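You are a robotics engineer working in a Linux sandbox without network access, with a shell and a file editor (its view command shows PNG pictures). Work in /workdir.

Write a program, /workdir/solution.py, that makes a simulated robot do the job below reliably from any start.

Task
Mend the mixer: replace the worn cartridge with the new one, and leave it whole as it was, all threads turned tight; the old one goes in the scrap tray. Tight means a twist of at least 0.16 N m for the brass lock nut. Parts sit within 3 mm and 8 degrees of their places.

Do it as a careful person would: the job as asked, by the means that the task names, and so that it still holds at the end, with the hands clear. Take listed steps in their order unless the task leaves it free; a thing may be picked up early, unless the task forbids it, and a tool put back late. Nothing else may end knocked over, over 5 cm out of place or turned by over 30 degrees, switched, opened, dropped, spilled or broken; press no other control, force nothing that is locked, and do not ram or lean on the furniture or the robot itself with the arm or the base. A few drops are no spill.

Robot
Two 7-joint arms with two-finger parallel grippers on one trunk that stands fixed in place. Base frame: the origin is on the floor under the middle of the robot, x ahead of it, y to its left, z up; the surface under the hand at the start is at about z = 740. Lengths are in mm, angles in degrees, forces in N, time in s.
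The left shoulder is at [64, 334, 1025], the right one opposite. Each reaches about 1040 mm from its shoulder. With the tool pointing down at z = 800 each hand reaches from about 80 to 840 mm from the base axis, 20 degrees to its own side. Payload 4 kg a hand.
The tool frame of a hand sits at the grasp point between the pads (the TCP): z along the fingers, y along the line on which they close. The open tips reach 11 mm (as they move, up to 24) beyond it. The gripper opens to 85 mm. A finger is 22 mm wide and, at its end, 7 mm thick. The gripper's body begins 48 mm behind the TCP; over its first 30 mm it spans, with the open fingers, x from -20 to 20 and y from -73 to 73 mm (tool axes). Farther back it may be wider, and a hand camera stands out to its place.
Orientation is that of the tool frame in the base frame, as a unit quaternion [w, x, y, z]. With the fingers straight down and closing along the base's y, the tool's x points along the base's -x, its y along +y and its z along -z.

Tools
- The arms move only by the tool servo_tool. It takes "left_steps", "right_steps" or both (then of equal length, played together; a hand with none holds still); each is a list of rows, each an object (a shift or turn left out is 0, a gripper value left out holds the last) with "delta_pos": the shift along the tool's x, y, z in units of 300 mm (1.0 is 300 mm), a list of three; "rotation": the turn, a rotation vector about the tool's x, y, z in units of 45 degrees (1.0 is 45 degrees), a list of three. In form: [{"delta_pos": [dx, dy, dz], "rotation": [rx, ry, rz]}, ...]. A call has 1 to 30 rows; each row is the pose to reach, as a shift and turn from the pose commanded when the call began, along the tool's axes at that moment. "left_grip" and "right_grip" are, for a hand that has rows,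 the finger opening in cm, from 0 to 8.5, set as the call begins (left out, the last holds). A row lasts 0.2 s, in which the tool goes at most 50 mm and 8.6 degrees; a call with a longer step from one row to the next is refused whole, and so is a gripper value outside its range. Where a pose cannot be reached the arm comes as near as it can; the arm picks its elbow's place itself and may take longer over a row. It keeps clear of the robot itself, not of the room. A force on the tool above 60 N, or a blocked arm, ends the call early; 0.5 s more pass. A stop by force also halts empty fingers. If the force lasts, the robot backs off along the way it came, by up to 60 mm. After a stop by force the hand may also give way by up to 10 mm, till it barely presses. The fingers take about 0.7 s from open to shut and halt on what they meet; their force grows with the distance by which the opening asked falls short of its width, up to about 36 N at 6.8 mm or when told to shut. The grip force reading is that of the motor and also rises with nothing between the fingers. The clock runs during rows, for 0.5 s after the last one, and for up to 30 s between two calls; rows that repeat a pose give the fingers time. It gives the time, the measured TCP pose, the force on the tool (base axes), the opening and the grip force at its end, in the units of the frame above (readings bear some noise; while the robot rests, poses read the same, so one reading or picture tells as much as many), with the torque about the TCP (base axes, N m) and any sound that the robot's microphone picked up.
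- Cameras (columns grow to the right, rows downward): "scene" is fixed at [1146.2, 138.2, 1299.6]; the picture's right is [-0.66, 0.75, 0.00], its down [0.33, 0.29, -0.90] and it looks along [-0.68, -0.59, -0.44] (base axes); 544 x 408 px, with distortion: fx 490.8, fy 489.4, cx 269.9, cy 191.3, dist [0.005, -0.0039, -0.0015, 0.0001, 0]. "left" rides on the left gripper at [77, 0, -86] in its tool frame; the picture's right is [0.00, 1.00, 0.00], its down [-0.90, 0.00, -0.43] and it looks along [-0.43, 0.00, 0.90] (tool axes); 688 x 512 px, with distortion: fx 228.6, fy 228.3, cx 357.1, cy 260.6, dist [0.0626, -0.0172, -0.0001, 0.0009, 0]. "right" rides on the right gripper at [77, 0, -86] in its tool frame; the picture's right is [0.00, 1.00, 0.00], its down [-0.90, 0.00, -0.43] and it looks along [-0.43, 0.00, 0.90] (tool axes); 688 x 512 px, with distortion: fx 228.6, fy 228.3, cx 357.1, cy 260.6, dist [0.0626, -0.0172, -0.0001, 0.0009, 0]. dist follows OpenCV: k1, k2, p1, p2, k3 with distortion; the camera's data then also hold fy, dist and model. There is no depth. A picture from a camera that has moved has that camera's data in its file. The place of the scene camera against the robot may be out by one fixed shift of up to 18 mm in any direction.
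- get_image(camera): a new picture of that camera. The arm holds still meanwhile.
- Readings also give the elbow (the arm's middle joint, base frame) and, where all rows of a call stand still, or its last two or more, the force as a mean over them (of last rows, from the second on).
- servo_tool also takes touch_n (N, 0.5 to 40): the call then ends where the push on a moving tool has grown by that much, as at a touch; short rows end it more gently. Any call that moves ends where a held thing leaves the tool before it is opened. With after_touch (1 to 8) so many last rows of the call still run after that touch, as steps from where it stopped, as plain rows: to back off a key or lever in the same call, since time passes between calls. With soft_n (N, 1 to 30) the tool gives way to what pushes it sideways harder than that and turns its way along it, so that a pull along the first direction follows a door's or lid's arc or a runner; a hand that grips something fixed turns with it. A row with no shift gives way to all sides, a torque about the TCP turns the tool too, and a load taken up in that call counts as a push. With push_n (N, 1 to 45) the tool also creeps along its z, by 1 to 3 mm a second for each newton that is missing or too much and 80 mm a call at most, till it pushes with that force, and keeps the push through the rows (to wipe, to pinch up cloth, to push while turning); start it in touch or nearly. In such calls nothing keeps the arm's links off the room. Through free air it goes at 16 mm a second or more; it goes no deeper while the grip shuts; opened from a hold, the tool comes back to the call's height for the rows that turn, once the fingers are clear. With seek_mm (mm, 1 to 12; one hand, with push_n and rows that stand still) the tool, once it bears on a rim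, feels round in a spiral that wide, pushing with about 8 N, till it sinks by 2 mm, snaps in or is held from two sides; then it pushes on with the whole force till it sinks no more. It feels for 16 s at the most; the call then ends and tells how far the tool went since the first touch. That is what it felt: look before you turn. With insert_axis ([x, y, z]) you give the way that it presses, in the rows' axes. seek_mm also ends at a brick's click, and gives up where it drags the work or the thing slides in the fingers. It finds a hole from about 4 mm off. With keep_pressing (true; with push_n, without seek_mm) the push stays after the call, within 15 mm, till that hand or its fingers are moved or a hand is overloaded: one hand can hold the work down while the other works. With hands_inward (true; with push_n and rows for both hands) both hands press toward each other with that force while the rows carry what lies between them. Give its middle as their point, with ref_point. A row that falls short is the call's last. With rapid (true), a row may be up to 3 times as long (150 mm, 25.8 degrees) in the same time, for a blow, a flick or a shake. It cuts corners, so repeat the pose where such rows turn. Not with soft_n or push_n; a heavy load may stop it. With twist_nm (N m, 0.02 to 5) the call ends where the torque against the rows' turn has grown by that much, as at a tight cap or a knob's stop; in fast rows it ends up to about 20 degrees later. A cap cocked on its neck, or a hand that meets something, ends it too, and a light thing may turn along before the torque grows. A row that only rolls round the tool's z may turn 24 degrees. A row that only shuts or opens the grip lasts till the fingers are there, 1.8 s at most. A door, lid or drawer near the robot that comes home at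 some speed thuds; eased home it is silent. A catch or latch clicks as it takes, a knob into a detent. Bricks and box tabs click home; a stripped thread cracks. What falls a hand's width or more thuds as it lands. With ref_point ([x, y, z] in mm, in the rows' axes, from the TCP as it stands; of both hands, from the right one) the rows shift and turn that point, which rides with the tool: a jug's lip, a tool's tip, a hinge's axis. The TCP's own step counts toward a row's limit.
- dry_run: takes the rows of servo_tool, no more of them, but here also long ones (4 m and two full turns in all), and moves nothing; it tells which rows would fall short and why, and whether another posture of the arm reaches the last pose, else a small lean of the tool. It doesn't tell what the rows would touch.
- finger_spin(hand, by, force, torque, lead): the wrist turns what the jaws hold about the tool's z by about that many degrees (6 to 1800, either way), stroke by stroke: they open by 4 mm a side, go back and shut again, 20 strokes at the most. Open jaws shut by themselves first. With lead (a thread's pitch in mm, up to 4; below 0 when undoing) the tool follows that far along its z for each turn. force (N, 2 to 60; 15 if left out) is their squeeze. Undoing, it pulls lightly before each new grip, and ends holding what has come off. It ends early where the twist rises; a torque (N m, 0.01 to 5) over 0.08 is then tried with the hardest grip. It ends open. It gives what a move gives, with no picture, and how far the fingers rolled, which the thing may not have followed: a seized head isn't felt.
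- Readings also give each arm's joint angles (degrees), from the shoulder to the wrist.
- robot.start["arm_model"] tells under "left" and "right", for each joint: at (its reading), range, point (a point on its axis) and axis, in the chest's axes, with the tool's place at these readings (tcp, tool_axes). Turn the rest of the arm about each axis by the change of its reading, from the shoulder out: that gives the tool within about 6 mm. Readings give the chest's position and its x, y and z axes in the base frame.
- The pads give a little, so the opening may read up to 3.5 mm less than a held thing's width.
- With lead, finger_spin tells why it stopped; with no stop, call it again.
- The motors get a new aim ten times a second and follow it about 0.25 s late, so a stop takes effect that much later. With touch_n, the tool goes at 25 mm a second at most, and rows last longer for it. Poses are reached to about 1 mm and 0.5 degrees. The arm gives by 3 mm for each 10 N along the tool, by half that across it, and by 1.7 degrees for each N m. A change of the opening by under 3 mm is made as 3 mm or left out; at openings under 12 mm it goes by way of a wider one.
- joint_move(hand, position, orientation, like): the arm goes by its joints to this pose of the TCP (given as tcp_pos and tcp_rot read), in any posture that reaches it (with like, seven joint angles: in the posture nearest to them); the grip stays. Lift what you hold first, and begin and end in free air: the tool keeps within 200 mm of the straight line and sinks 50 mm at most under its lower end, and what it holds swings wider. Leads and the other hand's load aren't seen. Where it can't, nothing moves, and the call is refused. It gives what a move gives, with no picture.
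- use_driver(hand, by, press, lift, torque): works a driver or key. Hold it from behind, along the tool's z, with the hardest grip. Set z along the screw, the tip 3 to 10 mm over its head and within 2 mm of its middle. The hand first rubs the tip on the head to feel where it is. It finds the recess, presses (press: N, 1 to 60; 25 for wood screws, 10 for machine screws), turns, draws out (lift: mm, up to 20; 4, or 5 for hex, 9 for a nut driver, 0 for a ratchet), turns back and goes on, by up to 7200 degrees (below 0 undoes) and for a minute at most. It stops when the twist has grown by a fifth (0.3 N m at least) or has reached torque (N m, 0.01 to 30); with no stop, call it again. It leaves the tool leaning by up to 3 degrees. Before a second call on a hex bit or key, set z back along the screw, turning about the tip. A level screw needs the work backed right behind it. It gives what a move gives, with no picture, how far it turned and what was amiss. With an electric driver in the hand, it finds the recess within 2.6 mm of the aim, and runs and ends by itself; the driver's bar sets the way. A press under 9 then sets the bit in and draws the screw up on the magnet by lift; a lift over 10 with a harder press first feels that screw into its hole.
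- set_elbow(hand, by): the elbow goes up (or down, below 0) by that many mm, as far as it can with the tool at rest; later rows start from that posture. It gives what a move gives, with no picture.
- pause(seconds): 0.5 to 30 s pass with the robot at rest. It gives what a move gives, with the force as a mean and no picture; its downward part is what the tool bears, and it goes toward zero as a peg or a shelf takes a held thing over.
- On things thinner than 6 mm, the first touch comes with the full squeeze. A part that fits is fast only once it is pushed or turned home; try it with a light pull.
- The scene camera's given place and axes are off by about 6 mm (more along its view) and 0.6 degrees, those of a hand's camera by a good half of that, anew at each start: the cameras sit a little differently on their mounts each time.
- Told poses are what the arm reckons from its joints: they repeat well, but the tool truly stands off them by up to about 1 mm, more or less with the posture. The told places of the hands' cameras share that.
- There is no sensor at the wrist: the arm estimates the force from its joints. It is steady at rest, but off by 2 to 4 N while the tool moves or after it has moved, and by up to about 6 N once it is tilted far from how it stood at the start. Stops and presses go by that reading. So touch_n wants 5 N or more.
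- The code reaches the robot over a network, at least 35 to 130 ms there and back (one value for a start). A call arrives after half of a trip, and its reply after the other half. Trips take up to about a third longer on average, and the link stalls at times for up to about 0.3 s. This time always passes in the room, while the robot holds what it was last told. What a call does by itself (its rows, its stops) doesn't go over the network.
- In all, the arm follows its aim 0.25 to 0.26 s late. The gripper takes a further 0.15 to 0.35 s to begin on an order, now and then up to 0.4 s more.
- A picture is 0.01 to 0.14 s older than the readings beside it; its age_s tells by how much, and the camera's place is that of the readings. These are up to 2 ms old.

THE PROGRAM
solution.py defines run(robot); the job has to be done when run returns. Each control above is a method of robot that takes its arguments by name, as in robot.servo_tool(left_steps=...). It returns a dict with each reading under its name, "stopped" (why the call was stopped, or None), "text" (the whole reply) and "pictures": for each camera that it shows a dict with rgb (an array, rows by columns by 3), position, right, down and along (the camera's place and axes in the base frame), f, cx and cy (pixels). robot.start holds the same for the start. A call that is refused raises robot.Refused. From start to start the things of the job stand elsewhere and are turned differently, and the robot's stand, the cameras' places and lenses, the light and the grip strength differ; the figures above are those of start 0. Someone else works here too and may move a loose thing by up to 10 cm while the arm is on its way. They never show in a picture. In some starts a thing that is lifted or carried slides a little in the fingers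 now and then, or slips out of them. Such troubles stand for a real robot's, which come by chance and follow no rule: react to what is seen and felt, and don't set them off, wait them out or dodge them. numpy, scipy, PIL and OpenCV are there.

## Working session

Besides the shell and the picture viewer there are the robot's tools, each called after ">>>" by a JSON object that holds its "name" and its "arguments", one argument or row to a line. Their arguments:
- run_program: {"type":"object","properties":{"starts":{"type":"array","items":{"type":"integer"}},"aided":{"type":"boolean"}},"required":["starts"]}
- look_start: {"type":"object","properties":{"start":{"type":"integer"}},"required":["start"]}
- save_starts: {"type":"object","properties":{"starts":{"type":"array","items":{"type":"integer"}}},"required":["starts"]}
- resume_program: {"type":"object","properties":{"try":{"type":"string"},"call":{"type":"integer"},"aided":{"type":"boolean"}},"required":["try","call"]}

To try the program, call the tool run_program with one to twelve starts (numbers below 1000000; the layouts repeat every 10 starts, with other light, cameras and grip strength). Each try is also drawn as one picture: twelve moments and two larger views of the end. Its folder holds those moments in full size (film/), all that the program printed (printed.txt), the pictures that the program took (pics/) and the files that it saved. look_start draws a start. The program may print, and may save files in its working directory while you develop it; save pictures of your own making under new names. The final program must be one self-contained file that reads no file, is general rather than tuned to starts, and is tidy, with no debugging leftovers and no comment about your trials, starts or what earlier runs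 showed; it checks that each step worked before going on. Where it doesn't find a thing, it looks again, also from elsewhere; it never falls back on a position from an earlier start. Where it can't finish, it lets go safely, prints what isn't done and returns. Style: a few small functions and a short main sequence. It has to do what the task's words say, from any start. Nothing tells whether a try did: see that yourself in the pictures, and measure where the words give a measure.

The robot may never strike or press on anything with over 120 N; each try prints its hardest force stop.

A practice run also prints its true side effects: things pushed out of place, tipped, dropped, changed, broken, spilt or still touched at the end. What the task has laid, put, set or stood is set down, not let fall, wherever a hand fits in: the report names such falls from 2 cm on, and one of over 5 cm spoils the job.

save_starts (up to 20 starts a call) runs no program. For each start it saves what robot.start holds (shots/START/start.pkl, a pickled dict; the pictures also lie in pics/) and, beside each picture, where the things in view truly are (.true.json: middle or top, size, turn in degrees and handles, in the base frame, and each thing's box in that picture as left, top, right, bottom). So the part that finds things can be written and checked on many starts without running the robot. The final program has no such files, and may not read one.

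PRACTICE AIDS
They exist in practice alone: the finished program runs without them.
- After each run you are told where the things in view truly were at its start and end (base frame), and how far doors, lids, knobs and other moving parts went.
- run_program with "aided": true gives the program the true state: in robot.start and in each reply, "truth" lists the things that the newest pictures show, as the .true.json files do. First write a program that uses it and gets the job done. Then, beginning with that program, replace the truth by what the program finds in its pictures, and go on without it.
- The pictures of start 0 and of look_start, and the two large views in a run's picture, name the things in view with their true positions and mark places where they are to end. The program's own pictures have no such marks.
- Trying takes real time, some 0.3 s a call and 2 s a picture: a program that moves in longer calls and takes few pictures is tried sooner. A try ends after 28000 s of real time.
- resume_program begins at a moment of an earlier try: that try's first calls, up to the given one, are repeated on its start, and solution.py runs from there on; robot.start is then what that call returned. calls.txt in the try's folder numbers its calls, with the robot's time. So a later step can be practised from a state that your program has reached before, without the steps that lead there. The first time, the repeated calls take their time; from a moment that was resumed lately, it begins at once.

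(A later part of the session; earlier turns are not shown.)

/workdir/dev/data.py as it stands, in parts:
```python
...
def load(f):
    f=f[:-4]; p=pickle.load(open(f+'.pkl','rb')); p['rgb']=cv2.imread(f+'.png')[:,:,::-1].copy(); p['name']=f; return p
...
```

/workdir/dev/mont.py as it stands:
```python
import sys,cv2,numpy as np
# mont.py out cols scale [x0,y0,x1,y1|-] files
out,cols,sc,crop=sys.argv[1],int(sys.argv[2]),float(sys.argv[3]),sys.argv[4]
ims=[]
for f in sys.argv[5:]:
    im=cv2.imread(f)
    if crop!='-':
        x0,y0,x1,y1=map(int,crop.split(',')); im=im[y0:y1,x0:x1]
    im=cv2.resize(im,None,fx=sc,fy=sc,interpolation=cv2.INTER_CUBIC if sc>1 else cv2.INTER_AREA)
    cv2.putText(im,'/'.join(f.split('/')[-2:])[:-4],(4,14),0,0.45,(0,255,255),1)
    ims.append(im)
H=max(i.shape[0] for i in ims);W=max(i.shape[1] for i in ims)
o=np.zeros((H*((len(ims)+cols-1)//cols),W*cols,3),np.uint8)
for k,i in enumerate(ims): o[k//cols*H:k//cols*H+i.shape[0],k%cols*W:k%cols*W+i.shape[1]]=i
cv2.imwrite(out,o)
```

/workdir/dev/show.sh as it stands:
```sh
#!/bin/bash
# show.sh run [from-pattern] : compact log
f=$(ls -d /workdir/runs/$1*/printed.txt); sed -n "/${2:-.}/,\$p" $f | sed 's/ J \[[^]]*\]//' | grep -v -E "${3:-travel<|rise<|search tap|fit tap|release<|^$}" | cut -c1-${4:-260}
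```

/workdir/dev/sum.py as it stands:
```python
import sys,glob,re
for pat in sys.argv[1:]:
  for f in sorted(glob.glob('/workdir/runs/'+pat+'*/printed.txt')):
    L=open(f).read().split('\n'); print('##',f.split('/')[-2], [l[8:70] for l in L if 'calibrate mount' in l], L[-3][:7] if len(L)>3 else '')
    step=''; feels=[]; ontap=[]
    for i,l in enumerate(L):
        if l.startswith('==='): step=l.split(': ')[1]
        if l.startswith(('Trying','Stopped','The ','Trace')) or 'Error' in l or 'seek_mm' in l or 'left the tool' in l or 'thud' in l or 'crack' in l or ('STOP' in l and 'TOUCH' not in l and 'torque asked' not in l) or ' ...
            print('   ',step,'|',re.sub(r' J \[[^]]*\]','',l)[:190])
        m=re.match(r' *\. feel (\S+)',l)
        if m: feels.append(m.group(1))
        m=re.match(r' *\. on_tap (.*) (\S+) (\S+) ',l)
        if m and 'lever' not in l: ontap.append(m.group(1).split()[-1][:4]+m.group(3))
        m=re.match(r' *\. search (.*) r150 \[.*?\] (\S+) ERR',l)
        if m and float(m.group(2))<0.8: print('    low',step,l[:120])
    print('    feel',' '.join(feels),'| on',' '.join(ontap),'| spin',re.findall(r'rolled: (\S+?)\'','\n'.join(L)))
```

>>> {"name": "run_program", "arguments": {
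  "starts": [30,31,32,33,34,35,36,37,38,39,42,43],
  "aided": true
}}

```text
start 30: the program ran to its end; ended at 536 s after 220 calls; force stops 0; side effects: none; picture: runs/025_start30/film.png
truly, at the start (base frame, mm): new cartridge middle [477.0, -357.0, 796.0], turned -7.0 degrees; tap lever middle [699.0, -320.0, 913.0], turned -135.0 degrees; chrome shroud middle [672.0, -347.0, 877.0], turned -135.0 degrees; scrap tray top [465.0, -513.0, 755.0], turned 30.0 degrees; scrap tray middle [465.0, -513.0, 763.0], turned -150.0 degrees
truly, at the end (base frame, mm): new cartridge middle [673.0, -347.0, 872.0], turned -9.0 degrees; tap lever middle [701.0, -321.0, 913.0], turned -136.0 degrees; chrome shroud middle [673.0, -347.0, 877.0], turned -136.0 degrees; worn cartridge middle [462.0, -517.0, 800.0], turned -135.0 degrees; scrap tray top [465.0, -513.0, 755.0], turned 30.0 degrees; scrap tray middle [465.0, -513.0, 763.0], turned -150.0 degrees

start 31: the program ran to its end; ended at 503 s after 217 calls; force stops 0; side effects: none; picture: runs/025_start31/film.png
truly, at the start (base frame, mm): new cartridge middle [399.0, 22.0, 796.0], turned -100.0 degrees; tap lever middle [521.0, 218.0, 913.0], turned -90.0 degrees; chrome shroud middle [521.0, 180.0, 877.0], turned -90.0 degrees; scrap tray top [514.0, -68.0, 755.0], turned -134.0 degrees; mixer tap body middle [521.0, 217.0, 809.0], turned -90.0 degrees; blue work board middle [476.0, 210.0, 745.0], turned -90.0 degrees; scrap tray middle [514.0, -68.0, 763.0], turned 46.0 degrees
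truly, at the end (base frame, mm): tap lever middle [520.0, 218.0, 913.0], turned -89.0 degrees; chrome shroud middle [521.0, 180.0, 877.0], turned -75.0 degrees; worn cartridge middle [516.0, -70.0, 800.0], turned -90.0 degrees; scrap tray top [514.0, -68.0, 755.0], turned -134.0 degrees; mixer tap body middle [521.0, 217.0, 809.0], turned -90.0 degrees

start 32: the program ran to its end; ended at 512 s after 222 calls; force stops 0; side effects: none; picture: runs/025_start32/film.png
truly, at the start (base frame, mm): new cartridge middle [397.0, -87.0, 796.0], turned -63.0 degrees; tap lever middle [521.0, 218.0, 913.0], turned -90.0 degrees; chrome shroud middle [521.0, 180.0, 877.0], turned -90.0 degrees; scrap tray top [496.0, -120.0, 755.0], turned 90.0 degrees; scrap tray middle [496.0, -120.0, 763.0], turned -90.0 degrees; mixer tap body middle [521.0, 217.0, 809.0], turned -90.0 degrees; blue work board middle [476.0, 210.0, 745.0], turned -90.0 degrees
truly, at the end (base frame, mm): tap lever middle [521.0, 219.0, 913.0], turned -89.0 degrees; chrome shroud middle [522.0, 180.0, 877.0], turned -90.0 degrees; worn cartridge middle [496.0, -124.0, 800.0], turned -96.0 degrees; scrap tray top [496.0, -120.0, 755.0], turned 90.0 degrees; mixer tap body middle [522.0, 217.0, 809.0], turned -90.0 degrees

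start 33: the program ran to its end; ended at 591 s after 258 calls; force stops 0; side effects: none; picture: runs/025_start33/film.png
truly, at the start (base frame, mm): new cartridge middle [576.0, -145.0, 796.0], turned 130.0 degrees; tap lever middle [571.0, 68.0, 913.0], turned -90.0 degrees; chrome shroud middle [571.0, 30.0, 877.0], turned -90.0 degrees; scrap tray top [546.0, -270.0, 755.0], turned 90.0 degrees; mixer tap body middle [571.0, 67.0, 809.0], turned -90.0 degrees; blue work board middle [526.0, 60.0, 745.0], turned -90.0 degrees; scrap tray middle [546.0, -270.0, 763.0], turned -90.0 degrees
truly, at the end (base frame, mm): new cartridge middle [572.0, 30.0, 872.0], turned 127.0 degrees; thrust ring middle [572.0, 31.0, 887.0], turned -103.0 degrees; tap lever middle [571.0, 69.0, 913.0], turned -89.0 degrees; brass lock nut middle [571.0, 30.0, 875.0], turned -145.0 degrees; chrome shroud middle [571.0, 30.0, 877.0], turned -90.0 degrees; worn cartridge middle [548.0, -271.0, 800.0], turned -90.0 degrees; scrap tray top [546.0, -270.0, 755.0], turned 90.0 degrees; scrap tray middle [546.0, -270.0, 763.0], turned -90.0 degrees

start 34: the program ran to its end; ended at 530 s after 218 calls; force stops 0; side effects: none; picture: runs/025_start34/film.png
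truly, at the start (base frame, mm): new cartridge middle [357.0, -45.0, 796.0], turned -102.0 degrees; tap lever middle [521.0, 218.0, 913.0], turned -90.0 degrees; chrome shroud middle [521.0, 180.0, 877.0], turned -90.0 degrees; scrap tray top [496.0, -120.0, 755.0], turned 90.0 degrees; scrap tray middle [496.0, -120.0, 763.0], turned -90.0 degrees; mixer tap body middle [521.0, 217.0, 809.0], turned -90.0 degrees; blue work board middle [476.0, 210.0, 745.0], turned -90.0 degrees
truly, at the end (base frame, mm): tap lever middle [521.0, 219.0, 913.0], turned -89.0 degrees; chrome shroud middle [522.0, 180.0, 877.0], turned -90.0 degrees; worn cartridge middle [498.0, -120.0, 800.0], turned -90.0 degrees; scrap tray top [496.0, -120.0, 755.0], turned 90.0 degrees

start 35: the program ran to its end; ended at 553 s after 238 calls; force stops 0; side effects: none; picture: runs/025_start35/film.png
truly, at the start (base frame, mm): new cartridge middle [667.0, -71.0, 796.0], turned -177.0 degrees; tap lever middle [621.0, 118.0, 913.0], turned -90.0 degrees; chrome shroud middle [621.0, 80.0, 877.0], turned -90.0 degrees; scrap tray top [460.0, -76.0, 755.0], turned 96.0 degrees; scrap tray middle [460.0, -76.0, 763.0], turned -84.0 degrees; mixer tap body middle [621.0, 117.0, 809.0], turned -90.0 degrees; blue work board middle [576.0, 110.0, 745.0], turned -90.0 degrees
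truly, at the end (base frame, mm): tap lever middle [622.0, 119.0, 913.0], turned -91.0 degrees; chrome shroud middle [621.0, 81.0, 877.0], turned -104.0 degrees; worn cartridge middle [457.0, -78.0, 800.0], turned -90.0 degrees; scrap tray top [460.0, -75.0, 755.0], turned 96.0 degrees

start 36: the program ran to its end; ended at 598 s after 250 calls; force stops 0; side effects: none; picture: runs/025_start36/film.png
truly, at the start (base frame, mm): new cartridge middle [375.0, -446.0, 796.0], turned 24.0 degrees; tap lever middle [593.0, -426.0, 913.0], turned -135.0 degrees; chrome shroud middle [566.0, -453.0, 877.0], turned -135.0 degrees; scrap tray top [336.0, -648.0, 755.0], turned 45.0 degrees
truly, at the end (base frame, mm): new cartridge middle [566.0, -454.0, 872.0], turned 24.0 degrees; tap lever middle [594.0, -426.0, 913.0], turned -135.0 degrees; chrome shroud middle [567.0, -453.0, 877.0], turned -135.0 degrees; worn cartridge middle [332.0, -649.0, 800.0], turned -135.0 degrees; scrap tray top [337.0, -648.0, 755.0], turned 45.0 degrees; scrap tray middle [337.0, -648.0, 763.0], turned -135.0 degrees; mixer tap body middle [593.0, -427.0, 809.0], turned -135.0 degrees; blue work board middle [556.0, -400.0, 745.0], turned -135.0 degrees

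start 37: the program ran to its end; ended at 529 s after 234 calls; force stops 0; side effects: none; picture: runs/025_start37/film.png
truly, at the start (base frame, mm): new cartridge middle [585.0, -61.0, 796.0], turned -37.0 degrees; tap lever middle [621.0, 118.0, 913.0], turned -90.0 degrees; chrome shroud middle [621.0, 80.0, 877.0], turned -90.0 degrees; scrap tray top [572.0, -189.0, 755.0], turned -180.0 degrees; mixer tap body middle [621.0, 117.0, 809.0], turned -90.0 degrees; blue work board middle [576.0, 110.0, 745.0], turned -90.0 degrees
truly, at the end (base frame, mm): tap lever middle [622.0, 118.0, 913.0], turned -90.0 degrees; chrome shroud middle [621.0, 80.0, 877.0], turned -75.0 degrees; worn cartridge middle [571.0, -186.0, 800.0], turned -90.0 degrees

start 38: the program ran to its end; ended at 541 s after 224 calls; force stops 0; side effects: none; picture: runs/025_start38/film.png
truly, at the start (base frame, mm): new cartridge middle [682.0, 38.0, 796.0], turned -96.0 degrees; tap lever middle [721.0, 218.0, 913.0], turned -90.0 degrees; chrome shroud middle [721.0, 180.0, 877.0], turned -90.0 degrees; scrap tray top [605.0, -96.0, 755.0], turned 129.0 degrees
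truly, at the end (base frame, mm): tap lever middle [722.0, 219.0, 913.0], turned -91.0 degrees; chrome shroud middle [721.0, 180.0, 877.0], turned -90.0 degrees; worn cartridge middle [608.0, -101.0, 800.0], turned -89.0 degrees; scrap tray top [605.0, -96.0, 755.0], turned 129.0 degrees

start 39: the program ran to its end; ended at 590 s after 243 calls; force stops 0; side effects: none; picture: runs/025_start39/film.png
truly, at the start (base frame, mm): new cartridge middle [549.0, -289.0, 796.0], turned -134.0 degrees; tap lever middle [699.0, -320.0, 913.0], turned -135.0 degrees; chrome shroud middle [672.0, -347.0, 877.0], turned -135.0 degrees; scrap tray top [501.0, -448.0, 755.0], turned 41.0 degrees; scrap tray middle [501.0, -448.0, 763.0], turned -139.0 degrees
truly, at the end (base frame, mm): new cartridge middle [672.0, -347.0, 872.0], turned -129.0 degrees; tap lever middle [699.0, -320.0, 913.0], turned -135.0 degrees; chrome shroud middle [672.0, -347.0, 877.0], turned 176.0 degrees; worn cartridge middle [495.0, -449.0, 800.0], turned -135.0 degrees; scrap tray top [501.0, -449.0, 755.0], turned 41.0 degrees; scrap tray middle [501.0, -449.0, 763.0], turned -139.0 degrees

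start 42: the program ran to its end; ended at 343 s after 161 calls; force stops 0; side effects: none; picture: runs/025_start42/film.png
truly, at the start (base frame, mm): new cartridge middle [397.0, -87.0, 796.0], turned -63.0 degrees; tap lever middle [521.0, 218.0, 913.0], turned -90.0 degrees; chrome shroud middle [521.0, 180.0, 877.0], turned -90.0 degrees; scrap tray top [496.0, -120.0, 755.0], turned 90.0 degrees; mixer tap body middle [521.0, 217.0, 809.0], turned -90.0 degrees; scrap tray middle [496.0, -120.0, 763.0], turned -90.0 degrees; blue work board middle [476.0, 210.0, 745.0], turned -90.0 degrees
truly, at the end (base frame, mm): new cartridge middle [397.0, -87.0, 796.0], turned -63.0 degrees; thrust ring middle [581.0, 30.0, 755.0], turned -90.0 degrees; tap lever middle [402.0, 299.0, 763.0], turned -90.0 degrees; brass lock nut middle [412.0, 69.0, 772.0], turned -115.0 degrees; chrome shroud middle [392.0, 160.0, 775.0], turned -50.0 degrees; worn cartridge middle [499.0, 7.0, 769.0], turned -180.0 degrees; scrap tray top [496.0, -120.0, 755.0], turned 90.0 degrees; mixer tap body middle [521.0, 217.0, 809.0], turned -90.0 degrees

start 43: the program ran to its end; ended at 532 s after 221 calls; force stops 0; side effects: none; picture: runs/025_start43/film.png
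truly, at the start (base frame, mm): new cartridge middle [576.0, -145.0, 796.0], turned 130.0 degrees; tap lever middle [571.0, 68.0, 913.0], turned -90.0 degrees; chrome shroud middle [571.0, 30.0, 877.0], turned -90.0 degrees; scrap tray top [546.0, -270.0, 755.0], turned 90.0 degrees; scrap tray middle [546.0, -270.0, 763.0], turned -90.0 degrees; mixer tap body middle [571.0, 67.0, 809.0], turned -90.0 degrees; blue work board middle [526.0, 60.0, 745.0], turned -90.0 degrees
truly, at the end (base frame, mm): new cartridge middle [571.0, 30.0, 872.0], turned 139.0 degrees; tap lever middle [572.0, 69.0, 913.0], turned -91.0 degrees; chrome shroud middle [571.0, 30.0, 877.0], turned -90.0 degrees; worn cartridge middle [549.0, -273.0, 800.0], turned -90.0 degrees; scrap tray top [546.0, -270.0, 755.0], turned 90.0 degrees; scrap tray middle [546.0, -270.0, 763.0], turned -90.0 degrees
```

```bash
cd /workdir; python dev/sum.py 025 | grep -v 'press<press_shroud'
```

```text
## 025_start30 ['calibrate mount [20. -2. 28. -1. -0.  0.]/10 tap [ 672.3 -347.'] [535.8]
    put_on lever | The mixer is mended.
    feel -0.5 0.7 0.6 0.8 -0.9 0.0 -1.4 -1.1 -0.5 1.2 1.2 0.3 | on shro0.94 cart0.96 ring0.70 nut1.00 shro0.94 | spin ['258.0', '1.0']
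## 025_start31 ['calibrate mount [-13.  16.  49.   1.   1.   1.]/10 tap [520.6 '] [503.2]
    put_on lever | The mixer is mended.
    feel -0.2 0.5 -0.1 0.0 0.3 0.0 -1.3 -1.0 -0.6 0.8 1.1 1.5 | on shro0.96 cart1.00 ring0.75 nut0.94 shro0.95 | spin ['253.0', '1.0']
## 025_start32 ['calibrate mount [  6.  12. -57.   1.  -1.   3.]/10 tap [522.  '] [511.9]
    put_on lever | The mixer is mended.
    feel -0.4 0.4 0.3 -0.7 0.1 0.6 -0.0 -0.6 0.4 1.9 1.3 -0.0 | on shro0.94 cart0.95 ring0.74 nut0.95 shro0.93 | spin ['252.0', '1.0']
## 025_start33 ['calibrate mount [-17.  23.   2.   1.   1.  -1.]/10 tap [571.2 '] [591.0]
    low take_off lock nut       . search lock nut r150 [451.2 192.6 750.7 -88.7   0. ] 0.65 ERR [-0.8  1.6 -0.3] tilt 0.0 
    low take_off lock nut       . search lock nut r150 [451.2 222.6 750.7 -87.9   0. ] 0.44 ERR [-0.8 31.6 -0.3] tilt 0.0 
    put_on new cartridge | [296.2] pick<take r [ 577.  -143.7  848.1] yaw 90.4 F [-1.3  0.7 -0.4] T -0.25 open 20.4  STOP row 4 (right hand): the held thing left the tool; the commanded pose is now the measured one 
    put_on new cartridge | Trying again: the new cartridge is not in the fingers.
    put_on new cartridge | [309.3] rise<travel r [ 576.6 -143.2  977.6] yaw 90.4 F [-1.3  0.  -0.5] T -0.06 open 0.0  STOP row 5 (right hand): the held thing left the tool; the commanded pose is now the measured one [
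    put_on new cartridge | Trying again: the new cartridge is not in the fingers.
    put_on thrust ring | [380.5] insert<put_on r [571.8  29.8 907.3] yaw 90.4 F [ 0.1 -0.4  0.9] T 0.13 open 34.3 {'push_n': 10, 'seek_mm': 5} STOP row 5 (right hand): it sank and bears again, or is held from two si
    put_on lever | The mixer is mended.
    feel -0.3 1.3 -0.1 -0.7 -0.8 0.2 -2.9 15.1 -1.1 0.3 1.1 0.4 | on shro0.94 cart0.96 ring0.67 nut0.99 shro0.93 | spin ['258.0', '1.0']
## 025_start34 ['calibrate mount [ 6. -5.  9. -0. -0.  1.]/10 tap [521.  179.9 '] [530.4]
    put_on lever | The mixer is mended.
    feel -0.3 1.1 0.6 0.1 0.7 0.2 0.0 -2.0 -0.0 1.3 1.0 0.4 | on shro0.94 cart0.99 ring0.73 nut0.97 shro0.94 | spin ['252.0', '2.0']
## 025_start35 ['calibrate mount [ 13. -37.   8.  -0.  -0.   2.]/10 tap [620.1 '] [553.3]
    put_on thrust ring | [335.1] insert<put_on l [620.7  81.2 907.2] yaw 90.6 F [ 1.3 -1.3 -0.2] T -0.08 open 34.8 {'push_n': 10, 'seek_mm': 5} STOP row 5 (left hand): it sank and bears again, or is held from two si
    put_on shroud | [507.9] insert<put_on l [619.9  82.6 894.6] yaw 90.2 F [ 2.  -0.3 -0.3] T -0.02 open 52.4 {'push_n': 10, 'seek_mm': 5} STOP row 5 (left hand): it sank and bears again, or is held from two si
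    put_on lever | The mixer is mended.
    feel -0.2 -0.1 0.4 -0.5 0.0 0.0 0.1 -1.2 16.1 1.1 42.4 1.0 0.7 | on shro0.96 cart1.00 ring0.60 nut0.73 shro0.91 | spin ['258.0', '2.0']
## 025_start36 ['calibrate mount [-25.   9.  30.   1.   1.   2.]/10 tap [ 566.2'] [597.7]
    low take_off lever       . search lever r150 [ 472.6 -339.2  750.1    0.     0. ] 0.00 ERR [-4.  25.1 -0.9] tilt 0.0 yaw -46.0 
    low take_off lever       . search lever r150 [ 518.2 -301.2  750.1    0.     0. ] 0.00 ERR [41.6 63.2 -0.9] tilt 0.0 yaw -46.0 
    low take_off lever       . search lever r150 [ 476.7 -364.7  750.1   51.     0. ] 0.53 ERR [ 0.1 -0.3 -0.9] tilt 0.0 yaw 5.0 
    low take_off lever       . search lever r150 [ 477.7 -297.7  750.1    0.     0. ] 0.00 ERR [ 1.1 66.7 -0.9] tilt 0.0 yaw -46.0 
    low take_off lever       . search lever r150 [ 478.2 -365.2  750.1   42.     0. ] 0.77 ERR [ 1.6 -0.8 -0.9] tilt 0.0 yaw -4.0 
    put_on lever | The mixer is mended.
    feel -0.9 0.5 0.4 -0.7 0.0 0.4 -1.5 -1.3 0.6 1.0 1.0 0.1 | on shro0.97 cart0.99 ring0.69 nut0.98 shro0.95 | spin ['253.0', '0.0']
## 025_start37 ['calibrate mount [17.  5.  6.  0. -1.  2.]/10 tap [620.8  79.9 '] [528.7]
    put_on lever | The mixer is mended.
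    feel -0.4 0.6 0.1 -0.4 -0.1 0.0 0.4 -0.8 -0.2 0.9 0.8 1.2 1.1 | on shro0.94 cart0.98 ring0.65 nut0.98 shro0.93 | spin ['259.0', '2.0']
## 025_start38 ['calibrate mount [30. 12. 31. -1. -1.  2.]/10 tap [721.2 178.9 '] [541.2]
    put_on lever | The mixer is mended.
    feel 0.6 0.5 0.4 -1.0 0.3 0.4 -0.6 0.8 1.7 2.3 1.0 1.8 | on shro0.98 cart1.00 ring0.66 nut0.96 shro0.96 | spin ['239.0', '1.0']
## 025_start39 ['calibrate mount [  4.  36. -40.   2.  -1.   3.]/10 tap [ 672.3'] [590.0]
    take_off shroud | [120.1] travel<set_down r [ 511.8 -587.3  977.3] yaw 45.3 F [-1.  -1.3  0.9] T -0.10 open 17.9  STOP row 10 (right hand): the held thing left the tool; the commanded pose is now the measured
    take_off shroud | Trying again: the shroud is not in the fingers.
    put_on lever | The mixer is mended.
    feel -0.3 0.2 -0.1 -1.1 0.2 -0.3 -1.2 -1.3 -0.8 1.4 1.1 0.2 | on shro0.95 shro0.07 cart0.95 ring0.72 nut0.96 shro0.95 | spin ['233.0', '2.0']
## 025_start42 ['calibrate mount [ 19.  -6. -41.   0.   0.   0.]/10 tap [521.  '] [343.0]
    scrap worn cartridge | [248.1] travel<hover l [ 492.1 -109.7  976.3] yaw 105.1 F [ 0.1 -1.2  1.9] T 0.11 open 0.0  STOP row 10 (left hand): the held thing left the tool; the commanded pose is now the measured one 
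    scrap worn cartridge | Trying again: the worn cartridge is not in the fingers.
    low scrap worn cartridge       . search worn cartridge r150 [502.5  13.3 750.3  98.1   0. ] 0.74 ERR [3.5 6.3 2.3] tilt 90.0 
    low scrap worn cartridge       . search worn cartridge r150 [498.5   9.3 750.3 -94.2   0. ] 0.75 ERR [-0.5  2.3  2.3] tilt 90.0 
    scrap worn cartridge | Trying again: the worn cartridge is not in the fingers.
    scrap worn cartridge | Trying again: the worn cartridge is not in the fingers.
    low scrap worn cartridge       . search worn cartridge r150 [499.1   9.5 750.3 -91.    0. ] 0.77 ERR [0.1 2.5 2.3] tilt 90.0 
    scrap worn cartridge | Trying again: the worn cartridge is not in the fingers.
    low scrap worn cartridge       . search worn cartridge r150 [499.3  10.1 750.3 -91.1   0. ] 0.78 ERR [0.3 3.1 2.3] tilt 90.0 
    scrap worn cartridge | Trying again: the worn cartridge is not in the fingers.
    low scrap worn cartridge       . search worn cartridge r150 [498.1   8.4 750.3 -92.9   0. ] 0.79 ERR [-0.9  1.4  2.3] tilt 90.0 
    scrap worn cartridge | Stopped: the worn cartridge is not in the fingers. Not done: scrap worn cartridge, put_on new cartridge, put_on thrust ring, put_on lock nut, put_on shroud, put_on lever
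    feel -0.7 0.1 0.8 -1.1 0.0 | on shro0.94 | spin []
## 025_start43 ['calibrate mount [21.  0. 37. -0. -1.  1.]/10 tap [570.9  30.2 '] [532.3]
    put_on thrust ring | [323.7] insert<put_on r [572.4  29.5 906.7] yaw 89.7 F [-6.9  0.2  5.6] T 0.11 open 34.7 {'push_n': 10, 'seek_mm': 5}  ['the right tool went since the first touch: [1.2, 0.1, -0.3]']
    put_on lever | The mixer is mended.
    feel -0.5 0.4 -0.1 -0.5 -0.9 0.2 -2.2 12.9 -0.0 1.1 1.2 0.3 | on shro0.95 cart0.99 ring0.67 nut1.00 shro0.94 | spin ['259.0', '0.0']
```

```bash
cd /workdir; ls runs/025_start36/v*locate_park*.png runs/025_start33/v*locate_park*.png | head -30; dev/show.sh 025_start36 'step 2' 'travel<|rise<|release<|^$|fit tap|search tap' 200 | head -40
```

```text
runs/025_start33/v010_locate_park.png
runs/025_start33/v012_locate_park.png
runs/025_start33/v014_locate_park.png
runs/025_start33/v015_locate_park.png
runs/025_start33/v016_locate_park.png
runs/025_start33/v017_locate_park.png
runs/025_start33/v018_locate_park.png
runs/025_start33/v019_locate_park.png
runs/025_start33/v021_locate_park.png
runs/025_start36/v010_locate_park.png
runs/025_start36/v011_locate_park.png
runs/025_start36/v012_locate_park.png
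runs/025_start36/v013_locate_park.png
runs/025_start36/v014_locate_park.png
runs/025_start36/v015_locate_park.png
runs/025_start36/v016_locate_park.png
runs/025_start36/v017_locate_park.png
runs/025_start36/v018_locate_park.png
runs/025_start36/v020_locate_park.png
runs/025_start36/v022_locate_park.png
runs/025_start36/v024_locate_park.png
=== [62] step 2 after call 24: take_off lever
[65.2] look v009_view_tap_lift_off
      . search lever r4 [ 566.6 -453.2  901.1   42.     0. ] 1.00 ERR [ 0.4 -0.3  4.1] tilt 3.0 yaw -3.0 
      . on_tap lever True 1.00 
      . search lever r30 [ 566.6 -453.2  901.1   42.     0. ] 1.00 ERR [ 0.4 -0.3  4.1] tilt 3.0 yaw -3.0 
      . fit lever [ 566.7 -452.9  901.1   44.8    0. ] from [ 566.6 -453.2  901.1   42.     0. ] c 0.73 ERR [ 0.5 -0.   4.1] tilt 3.0 yaw -0.2 
[68.3] lift_off<take r [ 566.3 -453.4  957.4] yaw 45.2 F [-0.1 -1.7  1.2] T -0.01 open 62.1   
[70.5] lift_off<take r [ 567.  -453.1  927. ] yaw 45.2 F [0.1 0.8 2.1] T -0.13 open 62.1 {'touch_n': 10}  
[72.4] grasp<lift_off r [ 567.  -453.   927.4] yaw 45.5 F [0.4 0.3 1.3] T -0.15 open 41.9 {'right_grip': 0.0}  
[74.4] lift_off<take r [ 566.5 -453.7  977.3] yaw 45.5 F [0.3 0.3 0.7] T 0.00 open 41.9   
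      . free_spot lever [ 476.6 -363.2  750.1   45.4    0. ] 
[80.5] feel<new r [ 476.6 -363.6  776.6] yaw 46.0 F [-1.1  0.4  2.2] T -0.16 open 41.9 {'touch_n': 6.5} STOP row 9 (right hand): TOUCH 
      . feel 0.5 
[82.9] set_down<park r [ 476.1 -363.4  820.6] yaw 45.9 F [-0.9 -0.4  0.3] T 0.01 open 62.1   
        TRUE tap lever [503.0, -337.0, 763.0] yaw -134.0 tilt 0 [751.0, 776.0]
[92.7] look v010_locate_park
      . search lever r150 [ 472.6 -339.2  750.1    0.     0. ] 0.00 ERR [-4.  25.1 -0.9] tilt 0.0 yaw -46.0 
        TRUE brass lock nut [566.0, -453.0, 875.0] yaw -135.0 tilt 0 [854.0, 896.0]
        TRUE worn cartridge [566.0, -454.0, 872.0] yaw -135.0 tilt 0 [827.0, 918.0]
[98.6] look v011_locate_park
      . search lever r450 [ 476.2 -365.2  750.1   42.     0. ] 0.97 ERR [-0.4 -0.8 -0.9] tilt 0.0 yaw -4.0 (1.6s)
[105.3] look v012_locate_park
      . search lever r150 [ 518.2 -301.2  750.1    0.     0. ] 0.00 ERR [41.6 63.2 -0.9] tilt 0.0 yaw -46.0 
[110.9] look v013_locate_park
      . search lever r450 [ 476.7 -366.7  750.1   48.     0. ] 0.99 ERR [ 0.1 -2.3 -0.9] tilt 0.0 yaw 2.0 (1.4s)
[117.5] look v014_locate_park
      . search lever r150 [ 476.7 -364.7  750.1   51.     0. ] 0.53 ERR [ 0.1 -0.3 -0.9] tilt 0.0 yaw 5.0 
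[123.5] look v015_locate_park
      . search lever r450 [ 475.7 -365.7  750.1   42.     0. ] 0.96 ERR [-0.9 -1.3 -0.9] tilt 0.0 yaw -4.0 (1.4s)
[129.9] look v016_locate_park
      . search lever r150 [ 477.7 -297.7  750.1    0.     0. ] 0.00 ERR [ 1.1 66.7 -0.9] tilt 0.0 yaw -46.0 
[138.9] look v017_locate_park
      . search lever r450 [ 474.2 -365.2  750.1   48.     0. ] 0.98 ERR [-2.4 -0.8 -0.9] tilt 0.0 yaw 2.0 (1.7s)
[148.8] look v018_locate_park
      . search lever r150 [ 478.2 -365.2  750.1   42.     0. ] 0.77 ERR [ 1.6 -0.8 -0.9] tilt 0.0 yaw -4.0 
      . fit lever [ 476.  -364.6  750.1   45.8    0. ] from [ 478.2 -365.2  750.1   42.     0. ] c 0.70 ERR [-0.6 -0.3 -0.9] tilt 0.0 yaw -0.2 
=== [149] step 3 after call 66: take_off shroud
[158.0] look v019_view_tap_lift_off
      . on_tap shroud True 0.97 
      . fit shroud [ 566.2 -453.   852.1   45.1    0. ] from [ 566.3 -453.3  852.1   45.1    0. ] c 0.71 ERR [ 0.2 -0.  -0.9] tilt 0.0 
```

```bash
cd /workdir; python dev/mont.py /tmp/m.png 3 2.2 240,150,480,350 runs/025_start36/v01[0248]_*.png runs/025_start33/v01[49]_*.png;  python - <<'E'
import cv2,numpy as np
for n,ys in (('025_start36/v010_locate_park',range(250,300,5)),('025_start33/v014_locate_park',range(250,310,6))):
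    im=cv2.imread(f'/workdir/runs/{n}.png')[:,:,::-1]
    print(n, np.median(im[100:200,250:450].reshape(-1,3),axis=0)); 
    for y in ys: print(y,[tuple(int(v) for v in im[y,x]) for x in range(330,390,7)])
E
```

```text
025_start36/v010_locate_park [ 99. 119. 145.]
250 [(133, 151, 177), (112, 126, 148), (123, 138, 158), (236, 237, 237), (206, 203, 199), (111, 107, 100), (168, 169, 162), (77, 88, 102), (66, 74, 85)]
255 [(147, 164, 190), (142, 158, 183), (233, 227, 213), (240, 236, 224), (210, 205, 197), (192, 188, 177), (195, 188, 171), (199, 186, 165), (87, 101, 123)]
260 [(163, 179, 207), (199, 198, 197), (255, 255, 251), (255, 255, 255), (254, 254, 254), (255, 255, 255), (255, 255, 255), (238, 231, 218), (206, 199, 188)]
265 [(180, 194, 221), (241, 237, 232), (254, 254, 254), (255, 255, 255), (255, 255, 255), (255, 255, 255), (255, 255, 255), (255, 255, 255), (186, 180, 169)]
270 [(208, 216, 233), (255, 255, 254), (254, 255, 255), (255, 255, 255), (255, 255, 255), (255, 255, 253), (255, 255, 255), (255, 255, 254), (255, 255, 255)]
275 [(229, 233, 240), (254, 254, 254), (255, 255, 255), (255, 255, 254), (229, 245, 254), (253, 194, 189), (255, 233, 230), (254, 254, 254), (255, 255, 255)]
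280 [(232, 240, 252), (254, 254, 254), (255, 255, 255), (255, 255, 255), (219, 239, 254), (254, 188, 183), (247, 189, 183), (255, 255, 255), (255, 255, 255)]
285 [(220, 233, 252), (254, 254, 254), (255, 255, 255), (255, 255, 255), (230, 247, 254), (253, 199, 194), (255, 226, 223), (255, 254, 254), (254, 254, 255)]
290 [(204, 222, 248), (254, 255, 255), (255, 255, 255), (255, 255, 255), (255, 255, 255), (255, 244, 242), (255, 255, 255), (255, 255, 255), (242, 253, 255)]
295 [(191, 212, 243), (237, 248, 255), (255, 255, 255), (255, 255, 255), (255, 255, 255), (255, 255, 255), (255, 255, 254), (255, 255, 255), (165, 190, 227)]
025_start33/v014_locate_park [ 86. 123. 164.]
250 [(94, 115, 136), (124, 103, 35), (255, 251, 124), (221, 184, 62), (192, 159, 48), (214, 181, 62), (233, 196, 66), (255, 223, 86), (101, 90, 34)]
256 [(105, 96, 69), (255, 255, 228), (255, 255, 174), (255, 250, 117), (255, 255, 117), (252, 252, 131), (252, 253, 136), (255, 254, 116), (255, 254, 121)]
262 [(255, 255, 244), (254, 253, 252), (255, 255, 250), (179, 173, 106), (44, 28, 0), (41, 25, 0), (206, 200, 135), (255, 255, 172), (254, 255, 167)]
268 [(255, 255, 255), (255, 255, 255), (255, 255, 251), (60, 43, 0), (44, 32, 0), (41, 28, 0), (50, 30, 0), (255, 255, 228), (252, 253, 203)]
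274 [(254, 255, 253), (255, 255, 255), (159, 144, 96), (75, 62, 20), (59, 49, 16), (53, 45, 14), (64, 53, 18), (235, 233, 220), (255, 255, 240)]
280 [(254, 255, 253), (255, 255, 255), (252, 249, 227), (86, 74, 16), (71, 62, 17), (70, 60, 16), (79, 66, 14), (255, 255, 247), (255, 254, 254)]
286 [(251, 252, 250), (255, 255, 255), (255, 255, 255), (123, 109, 60), (105, 87, 14), (99, 84, 15), (161, 153, 120), (255, 254, 254), (254, 253, 255)]
292 [(138, 162, 198), (254, 255, 254), (254, 253, 254), (255, 255, 255), (255, 255, 255), (253, 253, 252), (255, 255, 255), (255, 255, 255), (253, 255, 251)]
298 [(121, 153, 198), (142, 164, 198), (254, 255, 255), (252, 254, 253), (255, 253, 254), (255, 255, 255), (253, 255, 254), (255, 255, 255), (152, 187, 231)]
304 [(120, 158, 205), (124, 159, 199), (127, 150, 176), (136, 150, 164), (162, 175, 186), (170, 185, 202), (148, 175, 207), (141, 178, 223), (141, 179, 228)]
```

View /tmp/m.png

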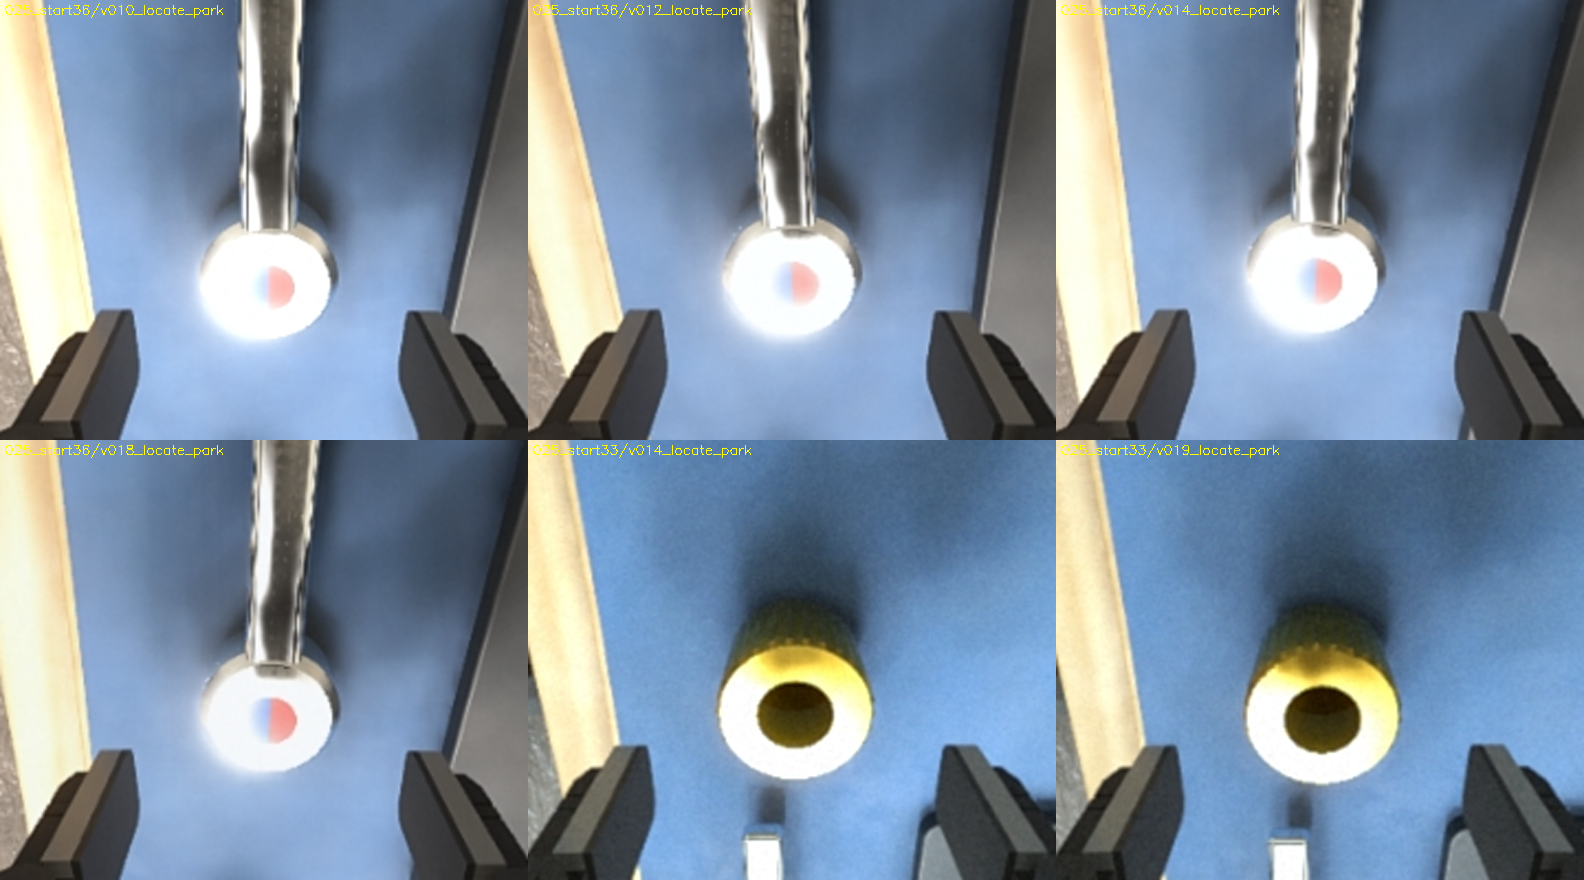

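```bash
cd /workdir; for r in 020_start25 020_start28 024_start22 024_start23 025_start33 025_start39 025_start42; do echo "## $r"; sed 's/ J \[[^]]*\]//' runs/$r/printed.txt | grep -v 'press<' | awk '/left the tool|not in the fingers/{ if(!f){print p2; print p1}; print; f=1; n=0; next} f&&/TRUE/{print; n++; if(n>=2) f=0} /^\[/{p2=p1; p1=$0}' | cut -c1-230 | head -24; done
```

```text
## 020_start25
## 020_start28
[61.1] lift_off<take l [720.7 182.5 929.3] yaw 90.0 F [-0.5 -2.9 -0.3] open 61.9 {'touch_n': 10}  
[63.1] grasp<lift_off l [720.7 182.5 928.8] yaw 90.0 F [-0.5 -3.  -0.3] open 42.0 {'left_grip': 0.0}  
[64.6] lift_off<take l [720.  181.2 978.7] yaw 90.0 F [-0.1 -0.7  0. ] open 31.2  STOP row 6 (left hand): the held thing left the tool; the commanded pose is now the measured one 
Trying again: the lever is not in the fingers.
        TRUE tap lever [644.0, 251.0, 763.0] yaw 103.0 tilt 0 [751.0, 776.0]
        TRUE brass lock nut [721.0, 180.0, 875.0] yaw -90.0 tilt 0 [854.0, 896.0]
[216.1] roll<unscrew l [720.8 181.5 901.2] yaw -44.6 F [-0.5 -0.7 -0.9] open 47.5   
[217.9] unscrew<lift_off l [720.9 182.5 911.3] yaw -44.8 F [ 0.  -1.  -2.2] open 47.5 {'touch_n': 8}  
[219.9] lift_off<take l [720.6 182.5 977.1] yaw -44.7 F [ 0.7 -1.9  2. ] open 3.1  STOP row 7 (left hand): the held thing left the tool; the commanded pose is now the measured one 
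Trying again: the lock nut is not in the fingers.
        TRUE thrust ring [722.0, 181.0, 887.0] yaw -91.0 tilt 0 [883.0, 892.0]
        TRUE brass lock nut [721.0, 181.0, 883.0] yaw -62.0 tilt 0 [862.0, 904.0]
[240.1] roll<restart_stroke l [720.6 183.  893.4] yaw 19.1 F [ 1.  -2.5 -0.4] open 58.0   
[241.8] grasp<restart_stroke l [721.5 181.1 893.8] yaw 19.3 F [ 1.2 -3.4 -0.6] open 46.8 {'left_grip': 0.0}  
[248.0] roll<unscrew l [726.3 167.3 898.7] yaw -45.0 F [ 2.7 -6.7 -2.3] open 0.0  STOP row 13 (left hand): the held thing left the tool; the commanded pose is now the measured one 
Trying again: the lock nut is not in the fingers.
        TRUE thrust ring [705.0, 193.0, 887.0] yaw -87.0 tilt 0 [883.0, 892.0]
        TRUE brass lock nut [705.0, 193.0, 883.0] yaw -56.0 tilt 0 [862.0, 904.0]
[286.9] roll<restart_stroke l [703.6 195.3 894.1] yaw 19.8 F [ 0.2 -3.5  0.4] open 58.0   
[288.8] grasp<restart_stroke l [704.1 195.1 894.3] yaw 19.9 F [ 0.3 -3.1  0.6] open 47.5 {'left_grip': 0.0}  
[291.9] roll<unscrew l [713.2 185.2 905.5] yaw 150.9 F [-0.1 -1.9  0.3] open 0.0  STOP row 6 (left hand): the held thing left the tool; the commanded pose is now the measured one 
Trying again: the lock nut is not in the fingers.
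        TRUE thrust ring [673.0, 198.0, 887.0] yaw -88.0 tilt 0 [883.0, 892.0]
        TRUE brass lock nut [675.0, 198.0, 883.0] yaw -56.0 tilt 0 [862.0, 904.0]
## 024_start22
[179.6] roll<turn_nut l [521.4 180.6 900.4] yaw -50.1 F [-2.5 -0.4  2.7] T -0.13 open 47.7 {'twist_nm': 0.5}  
[181.3] unscrew<lift_off l [521.5 180.8 909.1] yaw -50.3 F [-0.7 -1.4 -2.8] T -0.26 open 47.7 {'touch_n': 8}  
[182.7] lift_off<take l [520.9 181.  956.3] yaw -50.3 F [-1.5 -1.4 -2.3] T 0.05 open 37.1  STOP row 5 (left hand): the held thing left the tool; the commanded pose is now the measured one 
Trying again: the lock nut is not in the fingers.
        TRUE thrust ring [521.0, 179.0, 887.0] yaw -90.0 tilt 0 [883.0, 892.0]
        TRUE brass lock nut [521.0, 180.0, 883.0] yaw -47.0 tilt 0 [862.0, 904.0]
[275.8] grasp<lift_off l [521.2 180.9 893.8] yaw 90.4 F [-2.2  0.6 -0.7] T -0.17 open 34.7 {'left_grip': 0.0}  
[278.4] lift_off<take l [521.1 180.9 978.2] yaw 90.4 F [-0.1  0.1 -1.6] T -0.03 open 34.7   
[280.4] travel<hover l [504.4 -64.2 977. ] yaw 102.7 F [-0.9 -0.2  0.8] T 0.08 open 4.0  STOP row 8 (left hand): the held thing left the tool; the commanded pose is now the measured one ['heard: thud']
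Trying again: the worn cartridge is not in the fingers.
        TRUE worn cartridge [508.0, -8.0, 796.0] yaw -104.0 tilt 0 [751.0, 842.0]
        TRUE worn cartridge [500.0, -122.0, 849.0] yaw -90.0 tilt 0 [804.0, 895.0]
## 024_start23
[186.1] roll<turn_nut r [571.2  30.1 899.9] yaw 3.4 F [-0.4  1.4  1.2] T -0.15 open 47.3 {'twist_nm': 0.5}  
[187.9] unscrew<lift_off r [571.5  29.9 909.5] yaw 3.3 F [-0.4  0.8 -1.3] T -0.28 open 47.3 {'touch_n': 8}  
[189.9] lift_off<take r [571.3  30.1 978.7] yaw 3.3 F [ 1.1  1.5 -1.8] T -0.05 open 30.5  STOP row 8 (right hand): the held thing left the tool; the commanded pose is now the measured one 
Trying again: the lock nut is not in the fingers.
        TRUE thrust ring [571.0, 30.0, 887.0] yaw -90.0 tilt 0 [883.0, 892.0]
        TRUE brass lock nut [571.0, 30.0, 883.0] yaw -51.0 tilt 0 [862.0, 904.0]
[368.7] grasp<pick r [ 461.1 -130.1  789.1] yaw 90.4 F [-1.8  2.  -0.8] T -0.03 open 46.8 {'right_grip': 0.0}  
[370.1] pick<take r [ 461.2 -130.7  818.6] yaw 90.4 F [ 0.4  1.5 -3.5] T -0.15 open 46.8   
[372.1] rise<travel r [ 461.2 -130.1  977.9] yaw 90.4 F [0.6 2.8 0.2] T -0.27 open 36.5  STOP row 6 (right hand): the held thing left the tool; the commanded pose is now the measured one ['heard: thud']
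Trying again: the lock nut is not in the fingers.
        TRUE brass lock nut [446.0, -131.0, 772.0] yaw 57.0 tilt 0 [751.0, 793.0]
        TRUE brass lock nut [571.0, 31.0, 960.0] yaw -123.0 tilt 0 [939.0, 981.0]
## 025_start33
[293.0] pick<take r [ 576.7 -142.9  817.8] yaw 90.4 F [-0.4  0.9  0.3] T 0.06 open 57.6 {'touch_n': 10}  
[294.9] grasp<pick r [ 576.7 -143.2  817.6] yaw 90.5 F [-0.7  1.  -0.1] T -0.05 open 34.9 {'right_grip': 0.0}  
[296.2] pick<take r [ 577.  -143.7  848.1] yaw 90.4 F [-1.3  0.7 -0.4] T -0.25 open 20.4  STOP row 4 (right hand): the held thing left the tool; the commanded pose is now the measured one 
Trying again: the new cartridge is not in the fingers.
[309.3] rise<travel r [ 576.6 -143.2  977.6] yaw 90.4 F [-1.3  0.  -0.5] T -0.06 open 0.0  STOP row 5 (right hand): the held thing left the tool; the commanded pose is now the measured one ['heard: thud']
Trying again: the new cartridge is not in the fingers.
        TRUE new cartridge [566.0, -146.0, 796.0] yaw 126.0 tilt 0 [751.0, 842.0]
        TRUE new cartridge [572.0, 28.0, 956.0] yaw 126.0 tilt 1 [911.0, 1002.0]
## 025_start39
[114.7] grasp<lift_off r [ 672.8 -347.2  893.2] yaw 45.6 F [-0.9 -1.1  3.4] T 0.03 open 52.8 {'right_grip': 0.0}  
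[117.3] lift_off<take r [ 672.4 -347.9  977.7] yaw 45.6 F [ 0.7 -2.4 -1. ] T -0.04 open 52.8   ['heard: pop']
[120.1] travel<set_down r [ 511.8 -587.3  977.3] yaw 45.3 F [-1.  -1.3  0.9] T -0.10 open 17.9  STOP row 10 (right hand): the held thing left the tool; the commanded pose is now the measured one ['heard: thud']
Trying again: the shroud is not in the fingers.
        TRUE chrome shroud [515.0, -580.0, 775.0] yaw -170.0 tilt 0 [751.0, 799.0]
        TRUE chrome shroud [513.0, -587.0, 775.0] yaw 176.0 tilt 0 [751.0, 799.0]
## 025_start42
[242.9] grasp<lift_off l [521.1 179.8 893.3] yaw 90.8 F [ 0.2 -1.7  1.8] T 0.21 open 34.8 {'left_grip': 0.0}  
[245.5] lift_off<take l [521.1 180.  977.8] yaw 90.8 F [-0.1 -1.4  1.1] T -0.02 open 34.8   
[248.1] travel<hover l [ 492.1 -109.7  976.3] yaw 105.1 F [ 0.1 -1.2  1.9] T 0.11 open 0.0  STOP row 10 (left hand): the held thing left the tool; the commanded pose is now the measured one ['heard: thud']
Trying again: the worn cartridge is not in the fingers.
        TRUE worn cartridge [499.0, 7.0, 769.0] yaw -180.0 tilt 90 [748.0, 789.0]
Trying again: the worn cartridge is not in the fingers.
Trying again: the worn cartridge is not in the fingers.
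Trying again: the worn cartridge is not in the fingers.
Trying again: the worn cartridge is not in the fingers.
Stopped: the worn cartridge is not in the fingers. Not done: scrap worn cartridge, put_on new cartridge, put_on thrust ring, put_on lock nut, put_on shroud, put_on lever
```

```bash
cd /workdir; python dev/mont.py /tmp/m.png 2 1.2 - $(ls runs/025_start42/v*.png | sed -n '18,21p'); grep -h -A3 '"handles"' shots/0/pics/000_scene.true.json | head -20; python -c "
import pickle;p=pickle.load(open('/workdir/runs/025_start42/'+sorted(__import__('os').listdir('/workdir/runs/025_start42'))[-2],'rb'));print(p['truth']['worn cartridge'])"
```

```text
{'name': 'worn cartridge', 'centre': [499.0, 7.0, 769.0], 'size': [35.0, 35.0, 91.0], 'yaw': -180.0, 'tilt': 90, 'foot_top_z': [748.0, 789.0]}
```

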